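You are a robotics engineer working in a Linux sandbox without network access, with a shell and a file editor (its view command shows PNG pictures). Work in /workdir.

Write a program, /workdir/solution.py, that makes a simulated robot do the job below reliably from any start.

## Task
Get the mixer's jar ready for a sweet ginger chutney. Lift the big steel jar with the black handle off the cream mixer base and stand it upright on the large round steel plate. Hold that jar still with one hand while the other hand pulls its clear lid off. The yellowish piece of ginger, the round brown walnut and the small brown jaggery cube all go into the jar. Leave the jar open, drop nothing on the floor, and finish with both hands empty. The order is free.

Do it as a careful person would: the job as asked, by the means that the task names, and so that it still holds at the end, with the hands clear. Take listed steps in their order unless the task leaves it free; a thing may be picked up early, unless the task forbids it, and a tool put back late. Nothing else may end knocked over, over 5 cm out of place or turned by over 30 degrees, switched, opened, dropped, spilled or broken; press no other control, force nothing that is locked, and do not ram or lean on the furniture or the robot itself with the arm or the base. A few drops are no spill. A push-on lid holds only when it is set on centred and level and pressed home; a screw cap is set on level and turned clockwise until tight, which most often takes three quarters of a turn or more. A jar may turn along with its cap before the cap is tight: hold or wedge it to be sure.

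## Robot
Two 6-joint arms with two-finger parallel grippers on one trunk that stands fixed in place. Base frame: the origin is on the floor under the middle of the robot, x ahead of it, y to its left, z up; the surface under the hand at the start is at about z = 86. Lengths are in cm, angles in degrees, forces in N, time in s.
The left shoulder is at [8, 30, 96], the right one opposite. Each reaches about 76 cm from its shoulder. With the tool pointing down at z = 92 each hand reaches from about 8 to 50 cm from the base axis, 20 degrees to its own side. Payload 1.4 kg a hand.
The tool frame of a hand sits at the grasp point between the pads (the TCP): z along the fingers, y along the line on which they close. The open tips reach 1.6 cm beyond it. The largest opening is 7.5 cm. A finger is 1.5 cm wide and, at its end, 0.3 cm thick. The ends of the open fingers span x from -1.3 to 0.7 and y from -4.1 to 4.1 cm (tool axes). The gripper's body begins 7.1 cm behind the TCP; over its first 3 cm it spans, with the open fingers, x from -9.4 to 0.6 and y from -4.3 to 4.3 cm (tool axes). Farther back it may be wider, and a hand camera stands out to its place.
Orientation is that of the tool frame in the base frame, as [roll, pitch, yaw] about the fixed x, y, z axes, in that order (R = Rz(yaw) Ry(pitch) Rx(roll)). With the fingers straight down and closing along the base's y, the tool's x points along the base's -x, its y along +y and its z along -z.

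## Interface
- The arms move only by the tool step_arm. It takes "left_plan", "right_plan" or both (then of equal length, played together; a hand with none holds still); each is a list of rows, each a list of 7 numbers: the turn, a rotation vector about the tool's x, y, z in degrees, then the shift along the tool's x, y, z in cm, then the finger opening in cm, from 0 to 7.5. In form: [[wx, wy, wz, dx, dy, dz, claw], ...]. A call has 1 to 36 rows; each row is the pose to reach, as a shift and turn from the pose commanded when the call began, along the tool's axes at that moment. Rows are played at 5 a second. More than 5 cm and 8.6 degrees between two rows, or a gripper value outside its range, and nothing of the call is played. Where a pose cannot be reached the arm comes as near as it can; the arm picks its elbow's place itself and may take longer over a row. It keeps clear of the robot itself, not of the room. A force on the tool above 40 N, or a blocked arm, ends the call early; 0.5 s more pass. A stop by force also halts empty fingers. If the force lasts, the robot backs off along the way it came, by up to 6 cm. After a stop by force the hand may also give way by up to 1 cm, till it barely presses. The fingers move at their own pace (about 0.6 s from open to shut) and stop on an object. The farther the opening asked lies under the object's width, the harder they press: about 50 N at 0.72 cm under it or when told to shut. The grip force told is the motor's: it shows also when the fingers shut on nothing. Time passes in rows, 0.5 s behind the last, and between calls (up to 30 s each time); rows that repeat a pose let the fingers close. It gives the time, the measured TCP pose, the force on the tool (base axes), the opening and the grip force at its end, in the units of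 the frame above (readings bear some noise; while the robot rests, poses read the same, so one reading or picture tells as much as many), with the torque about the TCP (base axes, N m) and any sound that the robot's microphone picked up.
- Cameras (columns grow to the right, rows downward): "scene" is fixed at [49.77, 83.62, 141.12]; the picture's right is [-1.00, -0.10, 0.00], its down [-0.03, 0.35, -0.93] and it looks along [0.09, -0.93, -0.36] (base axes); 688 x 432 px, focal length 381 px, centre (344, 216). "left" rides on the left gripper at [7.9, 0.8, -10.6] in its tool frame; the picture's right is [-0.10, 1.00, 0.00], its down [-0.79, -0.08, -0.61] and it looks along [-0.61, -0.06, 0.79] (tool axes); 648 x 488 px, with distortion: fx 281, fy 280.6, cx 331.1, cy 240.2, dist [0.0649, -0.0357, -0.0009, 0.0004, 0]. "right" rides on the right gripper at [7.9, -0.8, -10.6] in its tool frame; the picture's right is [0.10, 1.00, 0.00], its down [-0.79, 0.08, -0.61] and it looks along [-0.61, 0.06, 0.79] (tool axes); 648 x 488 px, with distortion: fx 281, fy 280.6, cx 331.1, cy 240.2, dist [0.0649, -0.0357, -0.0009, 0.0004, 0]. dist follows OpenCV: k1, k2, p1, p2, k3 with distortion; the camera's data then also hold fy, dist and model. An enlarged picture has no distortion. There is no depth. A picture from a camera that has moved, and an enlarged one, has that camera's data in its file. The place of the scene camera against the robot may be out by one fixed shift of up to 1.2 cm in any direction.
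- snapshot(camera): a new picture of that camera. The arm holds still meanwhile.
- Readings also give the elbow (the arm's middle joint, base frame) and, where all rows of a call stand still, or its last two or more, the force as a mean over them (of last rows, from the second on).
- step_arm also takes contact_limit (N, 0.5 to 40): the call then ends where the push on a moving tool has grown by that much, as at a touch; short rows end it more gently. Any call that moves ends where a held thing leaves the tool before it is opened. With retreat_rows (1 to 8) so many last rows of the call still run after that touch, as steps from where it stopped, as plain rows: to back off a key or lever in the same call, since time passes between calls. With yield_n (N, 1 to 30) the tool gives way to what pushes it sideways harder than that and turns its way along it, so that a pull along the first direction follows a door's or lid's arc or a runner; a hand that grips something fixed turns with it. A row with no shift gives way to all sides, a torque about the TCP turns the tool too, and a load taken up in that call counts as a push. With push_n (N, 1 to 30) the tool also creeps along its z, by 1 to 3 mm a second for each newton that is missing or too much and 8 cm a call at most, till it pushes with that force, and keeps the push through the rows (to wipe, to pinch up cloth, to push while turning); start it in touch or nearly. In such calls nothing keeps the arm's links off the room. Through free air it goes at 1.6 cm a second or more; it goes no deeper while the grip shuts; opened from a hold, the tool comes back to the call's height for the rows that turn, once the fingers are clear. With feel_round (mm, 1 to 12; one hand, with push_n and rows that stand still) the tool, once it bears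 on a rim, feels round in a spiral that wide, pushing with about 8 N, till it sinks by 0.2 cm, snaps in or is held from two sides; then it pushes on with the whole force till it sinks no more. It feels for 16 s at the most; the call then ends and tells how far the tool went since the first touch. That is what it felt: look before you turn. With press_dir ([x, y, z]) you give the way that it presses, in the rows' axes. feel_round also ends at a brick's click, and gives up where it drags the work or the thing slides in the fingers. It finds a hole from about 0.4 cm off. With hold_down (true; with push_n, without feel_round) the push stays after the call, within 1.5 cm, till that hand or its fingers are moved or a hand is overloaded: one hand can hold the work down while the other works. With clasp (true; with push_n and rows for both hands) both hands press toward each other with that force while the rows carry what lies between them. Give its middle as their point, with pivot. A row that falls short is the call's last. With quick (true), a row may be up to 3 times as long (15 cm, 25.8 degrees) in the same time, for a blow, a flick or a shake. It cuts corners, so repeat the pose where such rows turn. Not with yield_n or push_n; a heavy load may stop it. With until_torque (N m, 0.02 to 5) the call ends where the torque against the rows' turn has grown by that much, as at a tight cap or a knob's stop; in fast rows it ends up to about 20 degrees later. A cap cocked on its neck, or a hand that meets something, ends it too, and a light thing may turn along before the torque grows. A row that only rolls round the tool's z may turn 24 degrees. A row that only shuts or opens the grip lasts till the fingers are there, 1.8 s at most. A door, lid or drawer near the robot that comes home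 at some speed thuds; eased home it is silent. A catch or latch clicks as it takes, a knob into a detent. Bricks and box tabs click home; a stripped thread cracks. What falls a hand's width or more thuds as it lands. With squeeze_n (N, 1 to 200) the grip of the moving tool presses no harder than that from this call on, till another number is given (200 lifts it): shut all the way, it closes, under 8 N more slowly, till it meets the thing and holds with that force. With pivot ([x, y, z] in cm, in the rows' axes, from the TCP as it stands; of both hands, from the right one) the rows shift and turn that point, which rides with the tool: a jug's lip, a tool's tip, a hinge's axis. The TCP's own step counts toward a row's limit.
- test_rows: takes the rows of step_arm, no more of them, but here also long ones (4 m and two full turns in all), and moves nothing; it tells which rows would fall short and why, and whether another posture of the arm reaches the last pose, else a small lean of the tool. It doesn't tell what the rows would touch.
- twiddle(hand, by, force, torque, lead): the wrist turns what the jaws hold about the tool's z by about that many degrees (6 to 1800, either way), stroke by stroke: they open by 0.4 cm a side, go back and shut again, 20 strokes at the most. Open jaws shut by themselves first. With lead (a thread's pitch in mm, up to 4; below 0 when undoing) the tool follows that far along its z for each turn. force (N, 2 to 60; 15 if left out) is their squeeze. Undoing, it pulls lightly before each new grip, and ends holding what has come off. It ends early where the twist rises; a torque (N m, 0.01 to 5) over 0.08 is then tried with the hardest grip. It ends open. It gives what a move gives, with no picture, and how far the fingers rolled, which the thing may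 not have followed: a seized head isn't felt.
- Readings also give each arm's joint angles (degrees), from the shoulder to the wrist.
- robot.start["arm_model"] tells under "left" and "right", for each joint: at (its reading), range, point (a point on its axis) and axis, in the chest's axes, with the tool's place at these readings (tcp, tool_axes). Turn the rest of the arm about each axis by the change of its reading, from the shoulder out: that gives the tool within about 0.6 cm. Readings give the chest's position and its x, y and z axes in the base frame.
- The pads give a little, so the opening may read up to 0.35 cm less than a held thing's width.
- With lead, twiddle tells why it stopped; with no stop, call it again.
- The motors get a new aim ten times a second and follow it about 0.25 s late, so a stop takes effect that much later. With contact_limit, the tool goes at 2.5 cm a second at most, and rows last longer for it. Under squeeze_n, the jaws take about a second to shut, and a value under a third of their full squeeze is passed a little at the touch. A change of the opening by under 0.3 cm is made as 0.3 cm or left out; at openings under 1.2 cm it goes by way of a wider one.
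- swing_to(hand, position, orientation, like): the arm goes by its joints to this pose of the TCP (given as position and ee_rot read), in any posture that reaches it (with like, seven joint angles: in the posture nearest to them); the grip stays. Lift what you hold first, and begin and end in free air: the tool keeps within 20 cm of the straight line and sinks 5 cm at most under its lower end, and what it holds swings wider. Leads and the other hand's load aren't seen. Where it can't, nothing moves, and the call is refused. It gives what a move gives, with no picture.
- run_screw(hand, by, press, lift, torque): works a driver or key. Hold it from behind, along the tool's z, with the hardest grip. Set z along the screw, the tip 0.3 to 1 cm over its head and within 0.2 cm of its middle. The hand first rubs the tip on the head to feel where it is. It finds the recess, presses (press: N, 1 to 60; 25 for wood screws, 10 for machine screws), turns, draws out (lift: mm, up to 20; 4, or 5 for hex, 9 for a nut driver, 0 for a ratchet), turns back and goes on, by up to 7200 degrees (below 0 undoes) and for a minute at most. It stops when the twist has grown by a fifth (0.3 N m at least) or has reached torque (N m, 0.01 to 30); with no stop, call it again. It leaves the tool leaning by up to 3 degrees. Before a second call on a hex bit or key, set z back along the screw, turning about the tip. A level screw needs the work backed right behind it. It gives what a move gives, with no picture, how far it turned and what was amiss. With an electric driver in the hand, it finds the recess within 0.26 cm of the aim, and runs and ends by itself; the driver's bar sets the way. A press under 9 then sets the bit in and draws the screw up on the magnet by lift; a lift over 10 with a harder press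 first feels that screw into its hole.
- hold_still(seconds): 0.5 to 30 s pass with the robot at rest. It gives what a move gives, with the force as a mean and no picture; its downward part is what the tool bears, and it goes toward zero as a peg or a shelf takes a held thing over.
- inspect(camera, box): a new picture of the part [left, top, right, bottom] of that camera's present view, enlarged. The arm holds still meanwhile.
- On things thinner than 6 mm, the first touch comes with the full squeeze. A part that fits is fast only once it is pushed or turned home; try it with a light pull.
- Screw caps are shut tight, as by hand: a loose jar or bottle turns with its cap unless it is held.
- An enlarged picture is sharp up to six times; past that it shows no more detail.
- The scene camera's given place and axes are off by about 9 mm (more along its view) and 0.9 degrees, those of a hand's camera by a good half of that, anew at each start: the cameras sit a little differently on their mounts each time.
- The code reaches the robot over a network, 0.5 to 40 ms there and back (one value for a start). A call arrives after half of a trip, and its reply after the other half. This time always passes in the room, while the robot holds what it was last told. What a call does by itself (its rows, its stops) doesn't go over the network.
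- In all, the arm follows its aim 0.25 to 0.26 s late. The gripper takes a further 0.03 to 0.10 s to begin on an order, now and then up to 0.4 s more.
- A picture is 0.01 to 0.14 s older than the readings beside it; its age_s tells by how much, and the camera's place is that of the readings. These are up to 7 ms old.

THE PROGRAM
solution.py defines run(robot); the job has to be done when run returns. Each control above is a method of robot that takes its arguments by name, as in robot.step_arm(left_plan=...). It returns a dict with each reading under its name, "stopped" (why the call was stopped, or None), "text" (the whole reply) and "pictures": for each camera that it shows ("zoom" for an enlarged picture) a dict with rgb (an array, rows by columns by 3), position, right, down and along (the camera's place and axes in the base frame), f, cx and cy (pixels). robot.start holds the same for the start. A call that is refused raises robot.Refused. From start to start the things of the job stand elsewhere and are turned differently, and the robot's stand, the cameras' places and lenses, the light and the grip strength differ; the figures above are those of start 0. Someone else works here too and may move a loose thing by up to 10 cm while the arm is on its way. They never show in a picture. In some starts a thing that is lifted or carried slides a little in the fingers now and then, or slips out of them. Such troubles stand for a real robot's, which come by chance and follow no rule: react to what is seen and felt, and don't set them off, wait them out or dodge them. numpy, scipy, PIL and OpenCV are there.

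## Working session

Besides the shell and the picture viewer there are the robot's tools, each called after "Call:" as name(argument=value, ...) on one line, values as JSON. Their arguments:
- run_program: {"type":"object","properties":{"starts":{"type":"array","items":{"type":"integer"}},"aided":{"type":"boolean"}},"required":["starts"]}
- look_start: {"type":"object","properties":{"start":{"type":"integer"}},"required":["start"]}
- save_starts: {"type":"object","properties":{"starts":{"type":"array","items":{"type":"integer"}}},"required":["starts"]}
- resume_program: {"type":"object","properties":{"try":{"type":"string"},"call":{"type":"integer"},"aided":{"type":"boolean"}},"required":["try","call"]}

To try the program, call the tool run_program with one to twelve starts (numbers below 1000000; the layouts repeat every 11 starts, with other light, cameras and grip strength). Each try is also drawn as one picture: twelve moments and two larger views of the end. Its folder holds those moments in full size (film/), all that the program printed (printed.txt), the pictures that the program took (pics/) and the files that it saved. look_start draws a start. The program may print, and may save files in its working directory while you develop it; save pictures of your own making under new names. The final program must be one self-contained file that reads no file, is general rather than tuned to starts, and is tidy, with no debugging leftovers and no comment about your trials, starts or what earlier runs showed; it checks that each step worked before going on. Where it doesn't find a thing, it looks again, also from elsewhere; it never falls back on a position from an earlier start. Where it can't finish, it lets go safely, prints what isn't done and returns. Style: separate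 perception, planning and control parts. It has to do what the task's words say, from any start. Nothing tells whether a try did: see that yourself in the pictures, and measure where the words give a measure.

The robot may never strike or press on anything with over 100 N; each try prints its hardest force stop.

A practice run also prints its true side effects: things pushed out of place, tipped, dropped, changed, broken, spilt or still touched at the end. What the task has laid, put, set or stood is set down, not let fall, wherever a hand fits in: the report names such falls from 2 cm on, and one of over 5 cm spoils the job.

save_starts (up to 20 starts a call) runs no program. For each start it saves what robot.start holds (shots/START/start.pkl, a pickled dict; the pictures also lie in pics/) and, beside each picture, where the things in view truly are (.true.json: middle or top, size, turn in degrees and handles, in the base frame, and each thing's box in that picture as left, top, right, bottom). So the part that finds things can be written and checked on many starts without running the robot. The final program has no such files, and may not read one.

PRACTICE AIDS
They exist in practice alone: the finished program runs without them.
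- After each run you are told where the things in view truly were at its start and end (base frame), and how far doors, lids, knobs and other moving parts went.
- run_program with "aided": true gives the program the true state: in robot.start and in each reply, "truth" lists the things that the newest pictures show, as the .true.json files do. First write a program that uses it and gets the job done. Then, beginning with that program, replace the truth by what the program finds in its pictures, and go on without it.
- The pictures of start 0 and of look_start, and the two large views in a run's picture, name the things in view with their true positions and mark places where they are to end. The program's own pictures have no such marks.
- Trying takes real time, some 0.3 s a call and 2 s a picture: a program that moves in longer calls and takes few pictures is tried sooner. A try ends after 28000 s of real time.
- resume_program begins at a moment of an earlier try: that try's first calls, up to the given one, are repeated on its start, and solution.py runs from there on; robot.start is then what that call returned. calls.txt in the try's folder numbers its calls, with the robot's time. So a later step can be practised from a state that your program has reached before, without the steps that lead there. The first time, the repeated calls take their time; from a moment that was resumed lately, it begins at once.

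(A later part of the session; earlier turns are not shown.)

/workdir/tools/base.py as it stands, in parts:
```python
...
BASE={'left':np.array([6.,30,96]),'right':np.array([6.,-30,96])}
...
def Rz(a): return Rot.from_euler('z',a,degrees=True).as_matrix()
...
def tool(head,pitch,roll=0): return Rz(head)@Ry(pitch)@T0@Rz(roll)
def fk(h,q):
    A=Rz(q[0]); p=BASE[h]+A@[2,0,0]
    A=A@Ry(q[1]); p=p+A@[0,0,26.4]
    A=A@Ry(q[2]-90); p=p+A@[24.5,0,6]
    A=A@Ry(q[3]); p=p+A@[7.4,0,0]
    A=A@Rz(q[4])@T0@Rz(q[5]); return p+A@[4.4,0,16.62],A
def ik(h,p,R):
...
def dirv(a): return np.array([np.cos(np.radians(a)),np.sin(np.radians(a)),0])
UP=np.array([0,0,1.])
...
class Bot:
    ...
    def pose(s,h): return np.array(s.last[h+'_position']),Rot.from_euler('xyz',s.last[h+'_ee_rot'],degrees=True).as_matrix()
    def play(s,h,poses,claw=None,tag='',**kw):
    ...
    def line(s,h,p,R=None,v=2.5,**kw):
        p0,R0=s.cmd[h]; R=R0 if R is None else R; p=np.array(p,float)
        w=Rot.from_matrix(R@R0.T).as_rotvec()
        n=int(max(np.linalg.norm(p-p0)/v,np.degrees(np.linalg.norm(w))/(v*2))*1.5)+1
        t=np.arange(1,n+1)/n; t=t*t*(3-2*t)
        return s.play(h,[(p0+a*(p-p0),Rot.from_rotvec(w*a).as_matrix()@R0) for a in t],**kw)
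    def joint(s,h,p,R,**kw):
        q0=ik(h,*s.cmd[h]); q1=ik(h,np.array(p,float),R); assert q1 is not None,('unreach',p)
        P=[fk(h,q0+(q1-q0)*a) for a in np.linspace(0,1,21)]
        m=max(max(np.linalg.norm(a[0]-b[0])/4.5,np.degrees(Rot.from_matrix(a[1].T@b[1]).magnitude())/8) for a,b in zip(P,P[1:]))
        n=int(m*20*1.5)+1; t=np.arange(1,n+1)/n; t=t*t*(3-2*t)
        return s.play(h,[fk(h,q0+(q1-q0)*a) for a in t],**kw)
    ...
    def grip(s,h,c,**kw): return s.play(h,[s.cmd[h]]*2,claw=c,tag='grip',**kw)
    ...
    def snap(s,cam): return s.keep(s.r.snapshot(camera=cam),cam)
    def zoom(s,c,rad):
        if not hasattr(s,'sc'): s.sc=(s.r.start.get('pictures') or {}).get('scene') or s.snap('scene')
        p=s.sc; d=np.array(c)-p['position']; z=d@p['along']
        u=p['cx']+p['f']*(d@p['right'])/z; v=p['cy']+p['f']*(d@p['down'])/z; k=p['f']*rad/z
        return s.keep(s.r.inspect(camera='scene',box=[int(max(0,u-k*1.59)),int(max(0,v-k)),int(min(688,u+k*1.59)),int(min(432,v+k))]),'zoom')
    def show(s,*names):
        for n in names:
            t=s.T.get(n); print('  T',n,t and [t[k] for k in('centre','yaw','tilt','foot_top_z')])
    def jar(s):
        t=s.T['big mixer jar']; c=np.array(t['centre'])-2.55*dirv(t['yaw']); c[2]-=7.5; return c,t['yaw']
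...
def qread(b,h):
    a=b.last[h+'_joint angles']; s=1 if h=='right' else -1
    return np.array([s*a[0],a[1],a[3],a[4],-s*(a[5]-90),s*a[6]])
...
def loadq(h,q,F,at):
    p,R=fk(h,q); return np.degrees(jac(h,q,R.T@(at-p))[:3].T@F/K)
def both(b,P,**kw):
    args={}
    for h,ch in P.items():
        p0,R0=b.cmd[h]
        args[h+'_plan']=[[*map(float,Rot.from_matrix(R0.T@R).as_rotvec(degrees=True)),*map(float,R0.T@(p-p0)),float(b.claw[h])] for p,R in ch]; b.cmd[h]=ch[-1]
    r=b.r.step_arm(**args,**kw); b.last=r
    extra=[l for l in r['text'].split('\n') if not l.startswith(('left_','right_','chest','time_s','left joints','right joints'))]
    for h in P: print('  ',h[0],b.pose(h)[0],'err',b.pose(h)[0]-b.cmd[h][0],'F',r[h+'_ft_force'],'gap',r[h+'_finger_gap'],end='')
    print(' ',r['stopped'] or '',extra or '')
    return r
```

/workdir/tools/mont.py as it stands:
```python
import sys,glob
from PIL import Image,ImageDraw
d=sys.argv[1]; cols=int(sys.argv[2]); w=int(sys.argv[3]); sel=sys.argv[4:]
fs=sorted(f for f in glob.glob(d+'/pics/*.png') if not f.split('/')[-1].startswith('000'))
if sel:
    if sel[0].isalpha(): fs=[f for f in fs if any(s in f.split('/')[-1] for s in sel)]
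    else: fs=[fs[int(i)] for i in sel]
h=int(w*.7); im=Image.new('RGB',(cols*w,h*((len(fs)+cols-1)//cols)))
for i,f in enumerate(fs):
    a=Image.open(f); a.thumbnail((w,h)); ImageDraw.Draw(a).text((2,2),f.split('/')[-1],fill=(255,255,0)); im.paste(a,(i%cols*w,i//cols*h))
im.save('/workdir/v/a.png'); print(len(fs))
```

View /workdir/v/a.png

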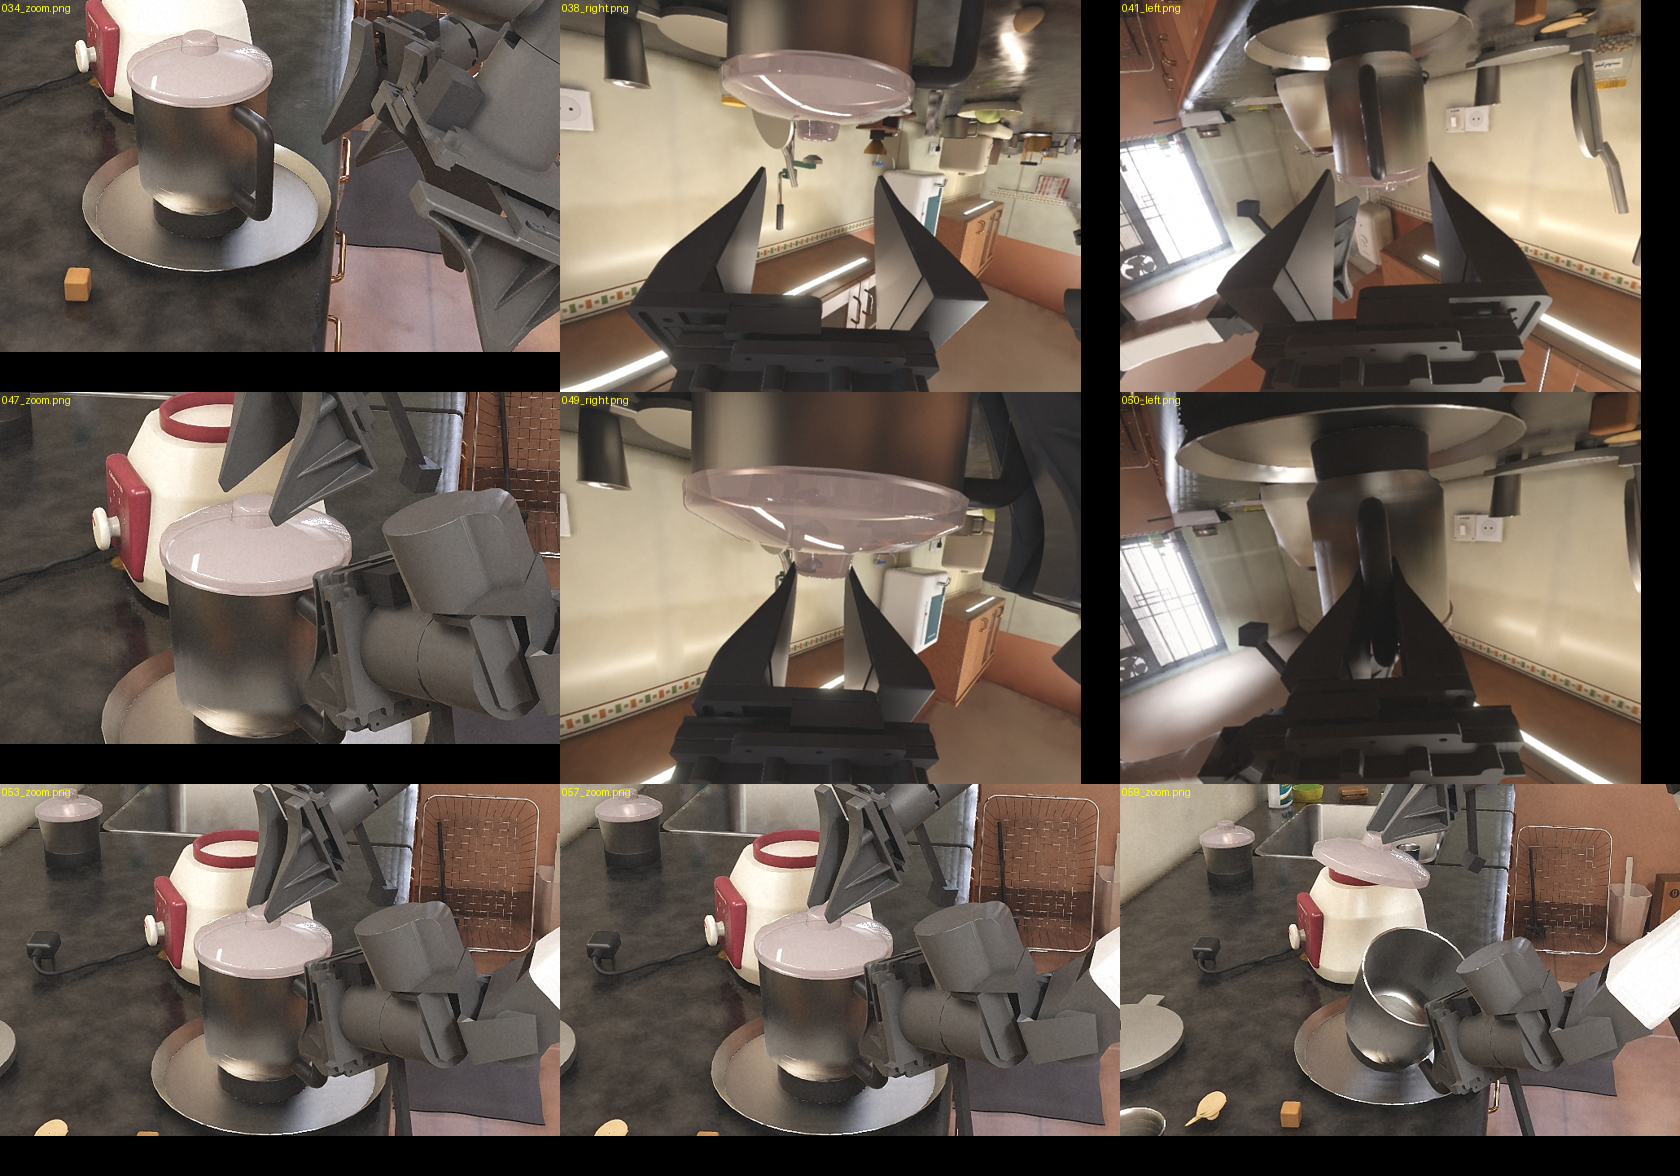

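```bash
cd /workdir
cat > exp/e4.py <<'E'
def jmove(b,h,q1,n,**kw):
    q0=ik(h,*b.cmd[h]); t=np.arange(1,n+1)/n; t=t*t*(3-2*t)
    return b.play(h,[fk(h,q0+(q1-q0)*a) for a in t],**kw)
def run(robot):
    b=Bot(robot); h='right'
    b.joint('left',[38,36,106],tool(10,60)); b.joint(h,[36,-30,104],tool(0,60))
    c,yaw=b.jar()
    R=tool(yaw-90,18); g=c+10.8*dirv(yaw)+8.3*UP
    b.joint(h,g-10*R[:,2],R,claw=4.8)
    b.line(h,g+.8*R[:,2],v=1.5)
    b.grip(h,0); p0,R0=b.pose(h)
    pl=np.array(b.T['steel plate']['centre']); pl[2]=86.4
    def Q(foot,turn,w):
        q=ik(h,foot+Rz(turn)@(p0-c),Rz(turn)@R0); return q+loadq(h,q,w*UP,foot+7*UP)
    turn=168-yaw
    jmove(b,h,Q(c,0,4.8),5); jmove(b,h,Q(c+4*UP,0,4.8),5); b.zoom(g,16); b.show('big mixer jar')
    jmove(b,h,Q(pl+18*UP,turn,4.8),18); jmove(b,h,Q(pl+2*UP,turn,4.8),10); b.zoom(pl+10*UP,16); b.show('big mixer jar')
    jmove(b,h,Q(pl,turn,4.8),4); jmove(b,h,Q(pl,turn,0),5); b.zoom(pl+10*UP,16); b.show('big mixer jar')
    c2,yaw2=b.jar(); k=c2+18.3*UP; Rl=tool(-42,25)
    b.joint('left',k-6*Rl[:,2],Rl,claw=7); b.line('left',k,v=1); b.zoom(pl+13*UP,16); b.grip('left',0)
    q0={h:qread(b,h) for h in BASE}
    for F in np.arange(4,27,1.5):
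        P={h:[fk(h,q0[h]+loadq(h,q0[h],UP*(f if h=='left' else -max(0,f-4)),k)) for f in (F-.7,F)] for h in BASE}
        print(F,end=''); r=both(b,P)
        if r['stopped'] or 'pop' in r['text']: break
    b.zoom(c2+13*UP,20); b.show('big mixer jar','big mixer jar lid')
    for F in (9,12,15,18,21):
        jmove(b,h,q0[h]+loadq(h,q0[h],-UP*F,k),3); b.zoom(c2+10*UP,16); b.show('big mixer jar')
    jmove(b,h,q0[h],12); b.zoom(c2+10*UP,16); b.show('big mixer jar')
    Rd=tool(25,25); d=np.array([57,50,90.5])
    b.joint('left',d+12*UP,Rd); b.line('left',d+3*UP); b.snap('scene'); b.snap('left')
E
cat tools/base.py exp/e4.py > solution.py
```

```text
(no output)
```

Call:
run_program(starts=[11], aided=true)

```text
start 11: the program crashed; ended at 30 s after 19 calls; force stops 0; side effects: mixer jar/cap is still touched; mixer jar is still touched; picture: runs/010_start11/film.png
truly, at the start (base frame, cm): big mixer jar middle [63.9, -25.5, 108.5], turned 116.0 degrees; steel plate middle [57.9, -0.2, 86.8], turned 176.0 degrees; ginger middle [77.3, 14.8, 87.1], turned -114.0 degrees; walnut middle [54.1, 31.6, 87.5], turned 63.0 degrees; jaggery cube middle [67.8, 14.4, 87.1], turned -87.0 degrees; mixer grinder middle [65.2, -27.7, 94.2], turned 116.0 degrees; spice top drawer middle [59.7, -40.9, 66.4], slid to 0.0 (shut 0.0, open 40.0); mixer grinder cord middle [73.7, -28.5, 86.9]; mixer speed knob middle [75.4, -22.7, 91.9], turned to -60.0 degrees (shut -60.0, open 60.0); plate top drawer middle [62.8, 15.0, 63.1], slid to 0.0 (shut 0.0, open 40.0); big mixer jar lid middle [65.0, -27.8, 118.0], turned 116.0 degrees; lime middle [77.3, 40.1, 87.8], turned -61.0 degrees; steel tumbler middle [79.9, 27.3, 90.3], turned 176.0 degrees; lime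 middle [77.2, 45.6, 88.0], turned -49.0 degrees; spice third drawer middle [59.7, -40.9, 49.8], slid to 0.0 (shut 0.0, open 40.0)
truly, at the end (base frame, cm): big mixer jar middle [54.8, 0.5, 93.9], turned 162.0 degrees; steel plate middle [57.9, -0.2, 86.8], turned 176.0 degrees; ginger middle [77.3, 14.8, 87.1], turned -114.0 degrees; walnut middle [54.1, 31.6, 87.5], turned 63.0 degrees; jaggery cube middle [67.8, 14.4, 87.1], turned -87.0 degrees; big mixer jar lid middle [57.3, -0.3, 103.4], turned 162.0 degrees; mixer grinder middle [65.2, -27.7, 94.2], turned 116.0 degrees; mixer speed knob middle [75.4, -22.7, 91.9], turned to -60.0 degrees (shut -60.0, open 60.0); mixer grinder cord middle [73.7, -28.5, 86.9]; plate top drawer middle [62.8, 15.0, 63.1], slid to 0.0 (shut 0.0, open 40.0); steel tumbler middle [79.9, 27.3, 90.3], turned 176.0 degrees; puri press middle [93.7, 2.2, 87.8], turned -94.0 degrees; puri press lid middle [94.6, 14.8, 100.7], turned to 105.0 degrees (shut 0.0, open 105.0); mixer grinder plug middle [90.4, -23.3, 88.1], turned 180.0 degrees
truly, parts that move: spice top drawer slides from 0 (shut) to 400 (open) mm: 0 at the start, 0 to 0 on the way, 0 at the end; mixer speed knob turns from -60 (shut) to 60 (open) degrees: -60 at the start, -60 to -60 on the way, -60 at the end; plate top drawer slides from 0 (shut) to 400 (open) mm: 0 at the start, 0 to 0 on the way, 0 at the end; spice third drawer slides from 0 (shut) to 400 (open) mm: 0 at the start, 0 to 0 on the way, 0 at the end; puri press lid turns from 0 (shut) to 105 (open) degrees: 105 at the start, 105 to 105 on the way, 105 at the end
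 [3.5, -0.1, 2.9] M [-0.02, -0.02, 0.01] gap 7.49 0.0  
 r p [ 36.3 -30.  104. ] err [0.3 0.  0. ] [-0.1  0.1  0.2] F [2.7, 1.7, 1.6] M [-0.03, -0.02, -0.1] gap 7.49 0.0  
 r p [ 51.6 -22.5 112.3] err [-0.1 -0.3 -0.1] [-0.   0.5 -0.6] F [-2.9, -0.5, -1.7] M [0.01, 0.05, -0.06] gap 4.8 0.0  
 r p [ 60.5 -17.5 109.5] err [-0.5  0.2  0.4] [-0.1  0.1  0.7] F [-6.7, -1.3, -2.0] M [-0.06, -0.07, -0.06] gap 4.8 0.0  
grip r p [ 60.7 -17.8 109.5] err [-0.3  0.   0.4] [-0.2 -0.2  0. ] F [-2.8, -0.5, -0.1] M [-0.09, -0.03, -0.06] gap 1.54 50.0  
 r p [ 60.8 -17.9 109.8] err [-0.8  0.1 -5.4] [ 0.8 10.3 -0.1] F [0.9, 0.6, -2.3] M [0.29, 0.34, -0.03] gap 1.54 49.9  
 r p [ 60.6 -17.9 114. ] err [-0.8  0.1 -5.2] [ 0.9  9.9 -0.2] F [-7.0, 0.0, -8.7] M [0.37, 0.06, -0.04] gap 1.54 50.0  
  T big mixer jar [[64.1, -25.1, 112.8], 111.0, 1, [105.1, 120.4]]
 r p [ 47.5   2.4 113.4] err [-0.6 -0.5 -4.3] [-3.5 10.5 -1.7] F [-1.8, -1.9, -6.8] M [0.15, 0.42, 0.0] gap 1.54 50.0  
 r p [47.7  2.6 97.9] err [-1.2 -0.7 -3.8] [-3.6 10.5 -1.8] F [1.1, -0.2, -1.6] M [0.04, 0.52, -0.01] gap 1.54 50.0  
  T big mixer jar [[55.1, 0.6, 96.7], 162.0, 1, [89.1, 104.3]]
 r p [47.7  2.6 96. ] err [-1.3 -0.8 -3.7] [-3.6 10.5 -1.7] F [0.2, 0.0, -1.8] M [0.09, 0.5, -0.03] gap 1.54 50.5  
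 r p [47.3  2.5 95. ] err [-0.1 -0.1  0.1] [-0.4  0.1 -0.2] F [0.6, -0.2, 2.0] M [-0.04, -0.01, 0.02] gap 1.54 50.0  
  T big mixer jar [[54.8, 0.5, 93.9], 162.0, 1, [86.3, 101.6]]
 l p [ 53.1   3.6 107.2] err [-0.1  0.3 -0. ] [0.2 0.6 0.8] F [-4.4, 2.4, -2.1] M [0.04, 0.05, -0.02] gap 7.01 0.0  
 l p [ 57.3  -0.5 106.6] err [ 0.1 -0.2  1.9] [-1.7 -2.4 -0.5] F [-4.3, 2.4, 0.0] M [0.02, 0.03, -0.03] gap 7.01 0.2  
grip l p [ 57.2  -0.7 106.7] err [-0.  -0.4  2. ] [-1.9 -2.2 -0.8] F [-6.5, 3.2, 0.3] M [0.0, 0.14, 0.06] gap 3.14 49.5  
4.0Traceback (most recent call last):
  File "<frozen runpy>", line 203, in _run_module_as_main
  File "<frozen runpy>", line 88, in _run_code
  File "solution.py", line 129, in run
    print(F,end=''); r=both(b,P)
                       ~~~~^^^^^
  File "solution.py", line 101, in both
    r=b.r.step_arm(**args,**kw); b.last=r
           ~~~~~~~~~~~~^^
Refused: row 1 steps farther than a row can; nothing moved
```

```bash
cd /workdir; python3 - <<'E'
s=open('tools/base.py').read()
s=s.replace("""    args={}
    for h,ch in P.items():""","""    args={}
    n=int(max(max(np.linalg.norm(ch[0][0]-b.cmd[h][0])/3,np.degrees(Rot.from_matrix(ch[0][1].T@b.cmd[h][1]).magnitude())/6) for h,ch in P.items()))+1
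    P={h:[(b.cmd[h][0]+(ch[0][0]-b.cmd[h][0])*i/n,Rot.from_rotvec(Rot.from_matrix(ch[0][1]@b.cmd[h][1].T).as_rotvec()*i/n).as_matrix()@b.cmd[h][1]) for i in range(1,n)]+ch for h,ch in P.items()}
    for h,ch in P.items():""")
open('tools/base.py','w').write(s)
E
cat tools/base.py exp/e4.py > solution.py
```

```text
(no output)
```

Call:
run_program(starts=[11], aided=true)

```text
start 11: the program ran to its end; ended at 53 s after 43 calls; force stops 0; side effects: mixer jar/cap is still touched; mixer jar is still touched; picture: runs/011_start11/film.png
truly, at the start (base frame, cm): big mixer jar middle [63.9, -25.5, 108.5], turned 116.0 degrees; steel plate middle [57.9, -0.2, 86.8], turned 176.0 degrees; ginger middle [77.3, 14.8, 87.1], turned -114.0 degrees; walnut middle [54.1, 31.6, 87.5], turned 63.0 degrees; jaggery cube middle [67.8, 14.4, 87.1], turned -87.0 degrees; mixer grinder middle [65.2, -27.7, 94.2], turned 116.0 degrees; spice top drawer middle [59.7, -40.9, 66.4], slid to 0.0 (shut 0.0, open 40.0); mixer grinder cord middle [73.7, -28.5, 86.9]; mixer speed knob middle [75.4, -22.7, 91.9], turned to -60.0 degrees (shut -60.0, open 60.0); plate top drawer middle [62.8, 15.0, 63.1], slid to 0.0 (shut 0.0, open 40.0); big mixer jar lid middle [65.0, -27.8, 118.0], turned 116.0 degrees; lime middle [77.3, 40.1, 87.8], turned -61.0 degrees; steel tumbler middle [79.9, 27.3, 90.3], turned 176.0 degrees; lime middle [77.2, 45.6, 88.0], turned -49.0 degrees; spice third drawer middle [59.7, -40.9, 49.8], slid to 0.0 (shut 0.0, open 40.0)
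truly, at the end (base frame, cm): big mixer jar middle [54.9, 0.4, 93.9], turned 163.0 degrees; steel plate middle [57.9, -0.2, 86.8], turned 176.0 degrees; ginger middle [77.3, 14.8, 87.1], turned -114.0 degrees; walnut middle [54.1, 31.6, 87.5], turned 63.0 degrees; jaggery cube middle [67.8, 14.4, 87.1], turned -87.0 degrees; big mixer jar lid middle [56.9, 49.3, 90.9], turned -130.0 degrees; lime middle [77.2, 45.6, 88.0], turned -49.0 degrees; lime middle [77.3, 40.1, 87.8], turned -61.0 degrees; garlic clove middle [80.1, 61.6, 86.6], turned -161.0 degrees; lime half middle [85.0, 42.5, 87.2], turned -94.0 degrees; stone pestle middle [82.5, 64.8, 93.3], turned -94.0 degrees; steel tumbler middle [79.9, 27.3, 90.3], turned 176.0 degrees; stone mortar middle [90.7, 52.7, 89.8], turned -94.0 degrees; mixer grinder middle [65.2, -27.7, 94.2], turned 116.0 degrees; lime half middle [91.0, 42.1, 87.2], turned -94.0 degrees; mixer speed knob middle [75.4, -22.7, 91.9], turned to -60.0 degrees (shut -60.0, open 60.0)
truly, parts that move: spice top drawer slides from 0 (shut) to 400 (open) mm: 0 at the start, 0 to 0 on the way, 0 at the end; mixer speed knob turns from -60 (shut) to 60 (open) degrees: -60 at the start, -60 to -60 on the way, -60 at the end; plate top drawer slides from 0 (shut) to 400 (open) mm: 0 at the start, 0 to 0 on the way, 0 at the end; spice third drawer slides from 0 (shut) to 400 (open) mm: 0 at the start, 0 to 0 on the way, 0 at the end; puri press lid turns from 0 (shut) to 105 (open) degrees: 105 at the start, 105 to 105 on the way, 105 at the end; cutlery top drawer slides from 0 (shut) to 400 (open) mm: 0 at the start, 0 to 0 on the way, 0 at the end
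] err [-0.8  0.6 -5.6] F [4.9, -2.1, -2.9] gap 3.17   r [47.3  2.3 94.9] err [0.7 0.2 1.4] F [2.2, 1.4, 1.0] gap 1.54   
7.0   l [ 57.2  -0.7 107.1] err [-0.9  0.5 -7.3] F [-4.3, 1.8, -7.1] gap 3.17   r [47.3  2.4 94.8] err [1.3 0.6 2.6] F [1.8, 0.5, 2.6] gap 1.54   
8.5   l [ 57.2  -0.6 107.3] err [-0.9  0.7 -8.9] F [7.7, -3.7, -3.9] gap 3.17   r [47.2  2.4 94.7] err [2.  1.  3.8] F [0.5, 0.0, 3.5] gap 1.54   
10.0   l [ 57.2  -0.7 107.3] err [ -0.9   0.7 -10.6] F [-5.1, 1.5, -10.2] gap 3.14   r [47.2  2.4 94.7] err [2.8 1.3 5. ] F [1.8, 1.1, 5.9] gap 1.54   
11.5   l [ 57.2  -0.7 107.4] err [ -0.8   0.6 -12.2] F [-2.1, 0.7, -10.7] gap 3.14   r [47.1  2.3 94.5] err [3.5 1.6 6. ] F [-1.5, 0.0, 5.8] gap 1.57   
13.0   l [ 57.2  -0.8 107.4] err [ -0.7   0.5 -13.9] F [-0.6, 0.3, -12.7] gap 3.14   r [47.1  2.3 94.4] err [4.3 2.  7.1] F [1.9, 1.0, 9.2] gap 1.57   
14.5   l [ 57.6  -1.2 121.7] err [-0.1  0.  -1.4] F [-2.6, 1.6, -2.2] gap 3.14   r [47.   2.2 94.3] err [5.1 2.4 8. ] F [3.0, 0.2, 9.3] gap 1.57   ['heard: pop']
  T big mixer jar [[54.8, 0.3, 93.9], 162.0, 0, [86.4, 101.4]]
  T big mixer jar lid [[59.0, -1.5, 118.8], 163.0, 25, [113.6, 124.0]]
 r p [47.   2.2 94.3] err [4.3 2.  7. ] [  7.3 -18.9   2.3] F [-1.2, 0.5, 8.3] M [-0.04, -0.58, -0.05] gap 1.57 49.9  
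  T big mixer jar [[54.8, 0.3, 93.9], 162.0, 0, [86.4, 101.4]]
 r p [46.9  2.3 94.2] err [6.  2.9 9. ] [ 10.  -25.4   3.4] F [0.3, 0.0, 10.9] M [-0.02, -0.92, 0.11] gap 1.57 50.2  
  T big mixer jar [[54.8, 0.3, 93.9], 162.0, 0, [86.4, 101.4]]
 r p [47.   2.1 94.1] err [ 8.   3.6 10.7] [ 12.8 -31.4   4.2] F [-0.4, 0.5, 15.0] M [-0.21, -1.13, -0.06] gap 1.57 50.0  
  T big mixer jar [[54.8, 0.3, 93.9], 162.0, 0, [86.4, 101.4]]
 r p [46.7  2.2 93.8] err [ 9.8  4.7 12. ] [ 15.6 -36.6   4.9] F [2.0, 2.1, 16.9] M [0.0, -1.37, -0.07] gap 1.63 50.5  
  T big mixer jar [[54.8, 0.3, 93.9], 162.0, 0, [86.4, 101.4]]
 r p [46.5  2.1 93.3] err [11.7  5.7 13. ] [ 18.5 -41.6   5.6] F [1.4, 1.8, 18.0] M [0.18, -1.52, 0.09] gap 1.7 49.6  
  T big mixer jar [[54.8, 0.3, 93.9], 163.0, 0, [86.3, 101.4]]
 r p [47.3  2.3 94.6] err [ 0.  -0.1 -0.2] [0.  0.1 0.1] F [-3.3, -1.7, -0.8] M [-0.01, -0.2, -0.11] gap 1.57 50.0  
  T big mixer jar [[54.9, 0.3, 93.9], 163.0, 0, [86.4, 101.4]]
 l p [ 57.1  49.8 101.7] err [ 0.1 -0.2 -0.8] [-0.3  1.1 -0.6] F [1.2, 0.0, -2.0] M [0.08, -0.02, -0.01] gap 3.14 50.0  
 l p [57.  49.9 94. ] err [-0.  -0.1  0.5] [-0.   0.3 -0.5] F [0.9, 0.3, 1.6] M [-0.03, 0.04, -0.06] gap 3.14 50.0
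```

```bash
cd /workdir
cat > exp/e5.py <<'E'
def run(robot):
    b=Bot(robot); h='left'; b.snap('scene')
    b.line(h,b.cmd[h][0]-3*UP,v=1); b.grip(h,7); b.line(h,b.cmd[h][0]+[-2,0,8])
    c,yaw=b.jar()
    for name,pitch,hd,z in (('walnut',60,2,104),('jaggery cube',45,-14,99)):
        w=np.array(b.T[name]['centre']); R=tool(hd,pitch); w[2]=88.8
        b.joint(h,w-10*R[:,2],R,claw=6); b.snap(h); b.line(h,w,v=1.5); b.snap(h); b.zoom(w+[-5,0,3],10); b.grip(h,0,squeeze_n=15); b.line(h,w-12*R[:,2]); b.snap(h)
        R=tool(-38,30); b.joint(h,[50,18,106],R); b.joint(h,[c[0]+1,c[1],106],R); b.snap(h); b.line(h,[c[0]+1,c[1],z],tool(-38,38),v=1); b.zoom(c+12*UP,14); b.show(name); b.snap(h); b.grip(h,4.5)
        b.line(h,[c[0],c[1],107],R); b.snap(h); b.joint(h,[50,18,106],R); b.zoom(c+12*UP,14); b.show(name,'big mixer jar')
E
cat tools/base.py exp/e5.py > solution.py
```

```text
(no output)
```

Call:
resume_program(try="011_start11", call=43, aided=true)

```text
start 11: the program ran to its end; ended at 101 s after 43 calls; force stops 0; side effects: mixer jar is still touched; picture: runs/012_start11/film.png
truly, at the start (base frame, cm): big mixer jar middle [63.9, -25.5, 108.5], turned 116.0 degrees; steel plate middle [57.9, -0.2, 86.8], turned 176.0 degrees; ginger middle [77.3, 14.8, 87.1], turned -114.0 degrees; walnut middle [54.1, 31.6, 87.5], turned 63.0 degrees; jaggery cube middle [67.8, 14.4, 87.1], turned -87.0 degrees; mixer grinder middle [65.2, -27.7, 94.2], turned 116.0 degrees; spice top drawer middle [59.7, -40.9, 66.4], slid to 0.0 (shut 0.0, open 40.0); mixer grinder cord middle [73.7, -28.5, 86.9]; mixer speed knob middle [75.4, -22.7, 91.9], turned to -60.0 degrees (shut -60.0, open 60.0); plate top drawer middle [62.8, 15.0, 63.1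], slid to 0.0 (shut 0.0, open 40.0); big mixer jar lid middle [65.0, -27.8, 118.0], turned 116.0 degrees; lime middle [77.3, 40.1, 87.8], turned -61.0 degrees; steel tumbler middle [79.9, 27.3, 90.3], turned 176.0 degrees; lime middle [77.2, 45.6, 88.0], turned -49.0 degrees; spice third drawer middle [59.7, -40.9, 49.8], slid to 0.0 (shut 0.0, open 40.0)
truly, at the end (base frame, cm): big mixer jar middle [55.0, 0.5, 93.9], turned 163.0 degrees; steel plate middle [57.9, -0.2, 86.8], turned 176.0 degrees; ginger middle [77.3, 14.8, 87.1], turned -114.0 degrees; steel tumbler middle [79.9, 27.3, 90.3], turned 176.0 degrees; mixer grinder middle [65.2, -27.7, 94.2], turned 116.0 degrees; big mixer jar lid middle [57.2, 49.4, 88.0], turned -130.0 degrees; mixer speed knob middle [75.4, -22.7, 91.9], turned to -60.0 degrees (shut -60.0, open 60.0); plate top drawer middle [62.8, 15.0, 63.1], slid to 0.0 (shut 0.0, open 40.0); lime middle [77.3, 40.1, 87.8], turned -61.0 degrees; mixer grinder cord middle [73.7, -28.5, 86.9]; lime middle [77.2, 45.6, 88.0], turned -49.0 degrees; puri press lid middle [94.6, 14.8, 100.7], turned to 105.0 degrees (shut 0.0, open 105.0)
truly, parts that move: spice top drawer slides from 0 (shut) to 400 (open) mm: 0 at the start, 0 to 0 on the way, 0 at the end; mixer speed knob turns from -60 (shut) to 60 (open) degrees: -60 at the start, -60 to -60 on the way, -60 at the end; plate top drawer slides from 0 (shut) to 400 (open) mm: 0 at the start, 0 to 0 on the way, 0 at the end; spice third drawer slides from 0 (shut) to 400 (open) mm: 0 at the start, 0 to 0 on the way, 0 at the end; puri press lid turns from 0 (shut) to 105 (open) degrees: 105 at the start, 105 to 105 on the way, 105 at the end; cutlery top drawer slides from 0 (shut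) to 400 (open) mm: 0 at the start, 0 to 0 on the way, 0 at the end; lime press plunger slides from 0 (shut) to 78 (open) mm: -0 at the start, -0 to -0 on the way, -0 at the end

grip l p [54.4 31.9 88.6] err [ 0.2  0.2 -0.2] [ 0.2 -0.6  0.6] F [-1.6, 1.3, 0.1] M [0.01, 0.02, 0.02] gap 2.98 11.0  
 l p [48.3 31.6 97.9] err [ 0.2  0.2 -1.3] [0.1 0.8 0.6] F [4.1, 0.8, -0.1] M [0.04, -0.03, -0.04] gap 2.98 11.7  
 l p [ 50.4  18.3 104.9] err [ 0.4  0.3 -1.1] [-0.   0.8  1. ] F [2.9, 0.1, 0.8] M [0.02, 0.08, 0.08] gap 2.98 11.7  
 l p [ 58.7   0.  105.9] err [ 0.4  0.4 -0.1] [-0.2 -0.9  0.3] F [-7.3, 4.9, -5.1] M [-0.04, -0.06, -0.06] gap 2.98 10.8  
 l p [ 58.8  -0.1 104. ] err [ 0.5  0.3 -0. ] [-0.4 -0.6  0.9] F [-8.0, 5.7, -4.2] M [-0.03, -0.08, -0.03] gap 2.98 11.4  
  T walnut [[59.1, 0.4, 102.2], 28.0, 22, [100.0, 104.5]]
grip l p [ 58.8   0.  104. ] err [0.5 0.3 0. ] [-0.2 -0.6  0.7] F [-6.4, 2.7, -1.6] M [-0.02, -0.01, -0.01] gap 4.48 0.1  ['heard: thud']
 l p [ 57.9   0.1 106. ] err [ 0.6  0.4 -1. ] [0.6 0.1 0.7] F [7.5, -2.7, 3.5] M [0.09, 0.08, 0.01] gap 4.48 0.1  
 l p [ 50.3  18.  105. ] err [ 0.3  0.  -1. ] [0.3 0.5 0.7] F [4.2, -0.5, 2.3] M [-0.01, 0.12, 0.07] gap 4.48 0.0  
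  T walnut [[59.8, 0.0, 90.7], 26.0, 0, [89.2, 92.2]]
  T big mixer jar [[54.9, 0.4, 93.9], 163.0, 0, [86.4, 101.4]]
 l p [61.4 16.6 95.8] err [ 0.4  0.4 -0.1] [-0.2 -1.   0.4] F [-8.9, 3.7, -2.1] M [-0.01, -0.07, -0.05] gap 5.98 0.0  
 l p [68.4 14.8 89.1] err [0.6 0.3 0.3] [-0.2 -1.2  0.4] F [-9.9, 2.6, -1.5] M [-0.05, -0.07, -0.04] gap 5.98 0.0  
grip l p [68.3 14.8 89. ] err [0.5 0.4 0.2] [-0.1 -0.8  0.6] F [-0.2, 0.3, 0.3] M [0.04, 0.09, -0.04] gap 2.08 11.2  
 l p [60.  16.9 96.2] err [ 0.5  0.4 -1.1] [0.2 0.2 0.5] F [10.7, -3.1, 2.0] M [0.03, 0.04, 0.0] gap 2.08 11.2  
 l p [ 50.4  18.1 105. ] err [ 0.4  0.1 -0.9] [0.2 1.  0.8] F [6.8, -1.7, 2.7] M [0.04, 0.11, 0.05] gap 2.08 11.1  
 l p [ 58.8   0.  106. ] err [0.4 0.4 0. ] [-0.  -0.9  0.5] F [-9.7, 5.9, -3.4] M [-0.05, -0.11, -0.07] gap 2.08 11.4  
 l p [58.8 -0.1 99.5] err [0.5 0.2 0.5] [-1.  -1.2  0.7] F [-3.6, 2.7, -0.5] M [0.13, 0.09, 0.01] gap 2.08 11.1  
  T jaggery cube [[58.9, 0.6, 97.3], -99.0, 8, [96.0, 98.7]]
grip l p [58.6 -0.6 99.6] err [ 0.3 -0.2  0.6] [-1.1 -1.2  0.2] F [-4.3, 0.9, -0.7] M [-0.06, -0.03, -0.03] gap 4.48 0.1  
 l p [ 58.   -0.2 105.3] err [ 0.6  0.1 -1.7] [0.8 0.8 0.5] F [7.0, -3.5, 0.6] M [0.02, 0.1, 0.04] gap 4.48 0.0  
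 l p [ 50.4  17.9 105.1] err [ 0.4 -0.1 -0.9] [0.2 0.5 0.6] F [7.2, -1.2, 3.1] M [0.06, 0.08, -0.01] gap 4.48 0.1  
  T jaggery cube [[57.0, 1.0, 90.3], -114.0, 76, [88.9, 91.6]]
  T big mixer jar [[55.0, 0.5, 93.9], 163.0, 1, [86.3, 101.6]]
```

```bash
cd /workdir
python3 tools/mont.py runs/012_start11 4 460 left zoom; ls runs/012_start11/pics/*.png | wc -l
```

```text
19
21
```

View /workdir/v/a.png

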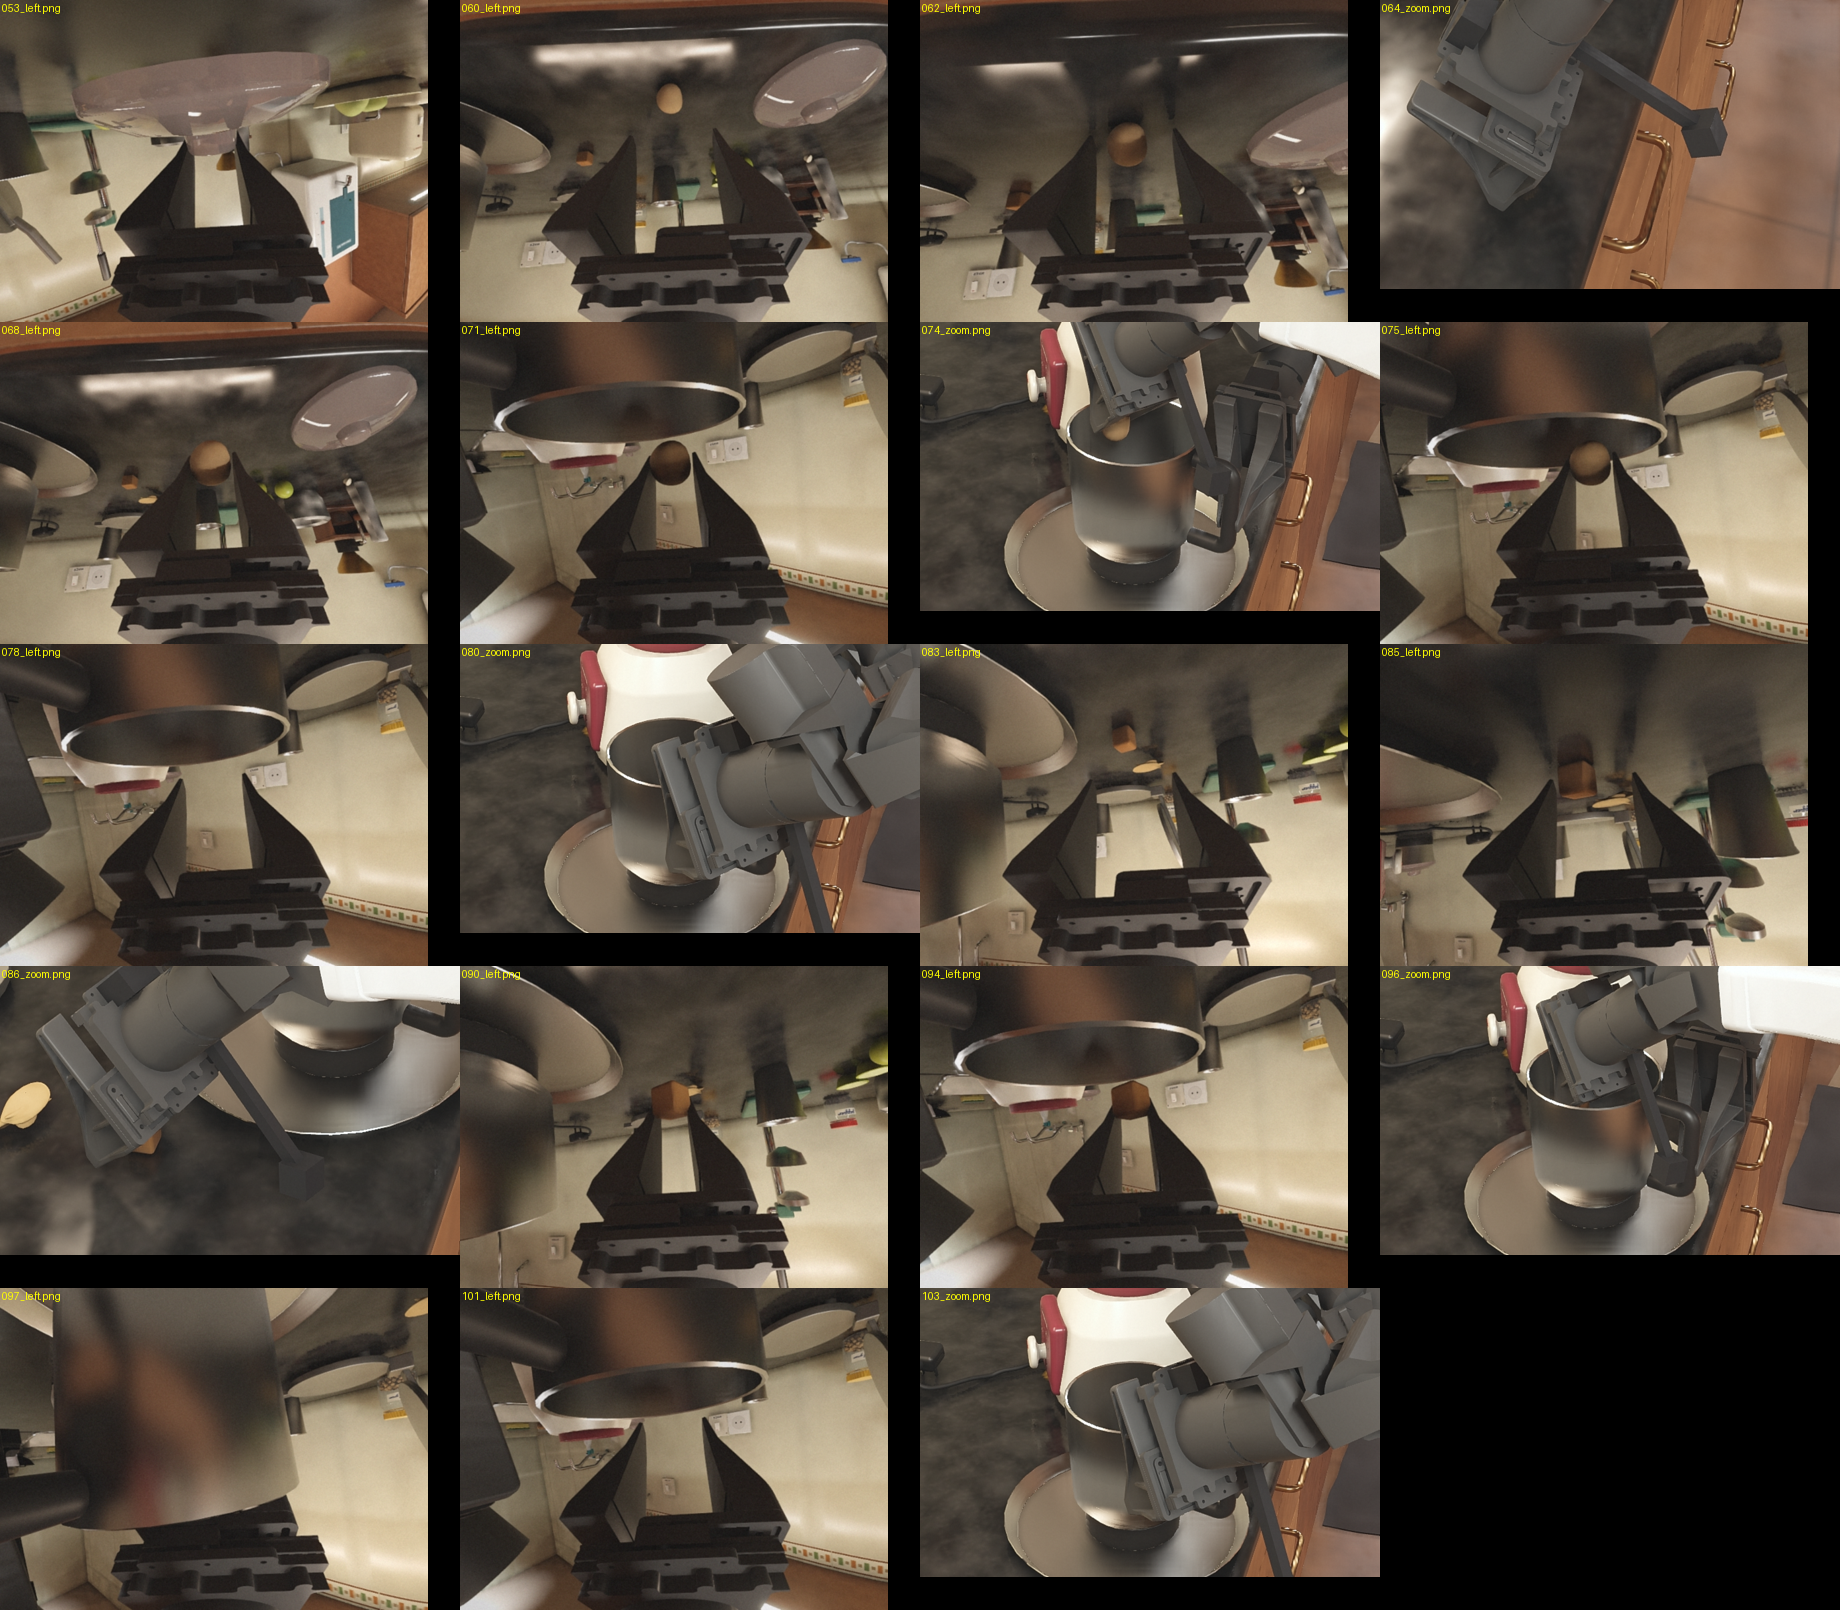

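```bash
cd /workdir; cat > exp/e6.py <<'E'
def run(robot):
    b=Bot(robot); c,yaw=b.jar()
    if yaw<50:
        h='right'; b.joint(h,[30,-30,115],tool(0,55))
        k=c+20*UP; hd=10.6
        for i in range(2):
            R=tool(hd-22,-6); b.joint(h,k-8*dirv(hd-8)+.5*UP,R,claw=7); b.snap(h); b.line(h,k,v=1.5); b.snap(h); b.grip(h,0); b.zoom(k-4*UP,14)
            b.line(h,k,tool(hd+22,-6),v=2); b.zoom(k-4*UP,14); b.show('big mixer jar','big mixer jar lid'); b.grip(h,7); b.line(h,k-8*dirv(hd+8)+.5*UP)
    else:
        h='left'; b.joint(h,[30,30,115],tool(0,55))
        g=np.array(b.T['ginger']['centre']); R=tool(-16,26,90); p=g+1.2*dirv(-12); p[2]=89
        b.joint(h,p+8*UP-6*dirv(-12),R,claw=0); b.snap(h); b.line(h,p+4*UP); b.snap(h); b.line(h,p,v=1); b.zoom(g,10); b.show('ginger')
        b.line(h,p-9*dirv(-12),v=1); b.zoom(g,10); b.snap(h); b.show('ginger'); b.line(h,p-9*dirv(-12)+6*UP); b.snap(h); b.show('ginger')
E
cat tools/base.py exp/e6.py > solution.py
```

```text
(no output)
```

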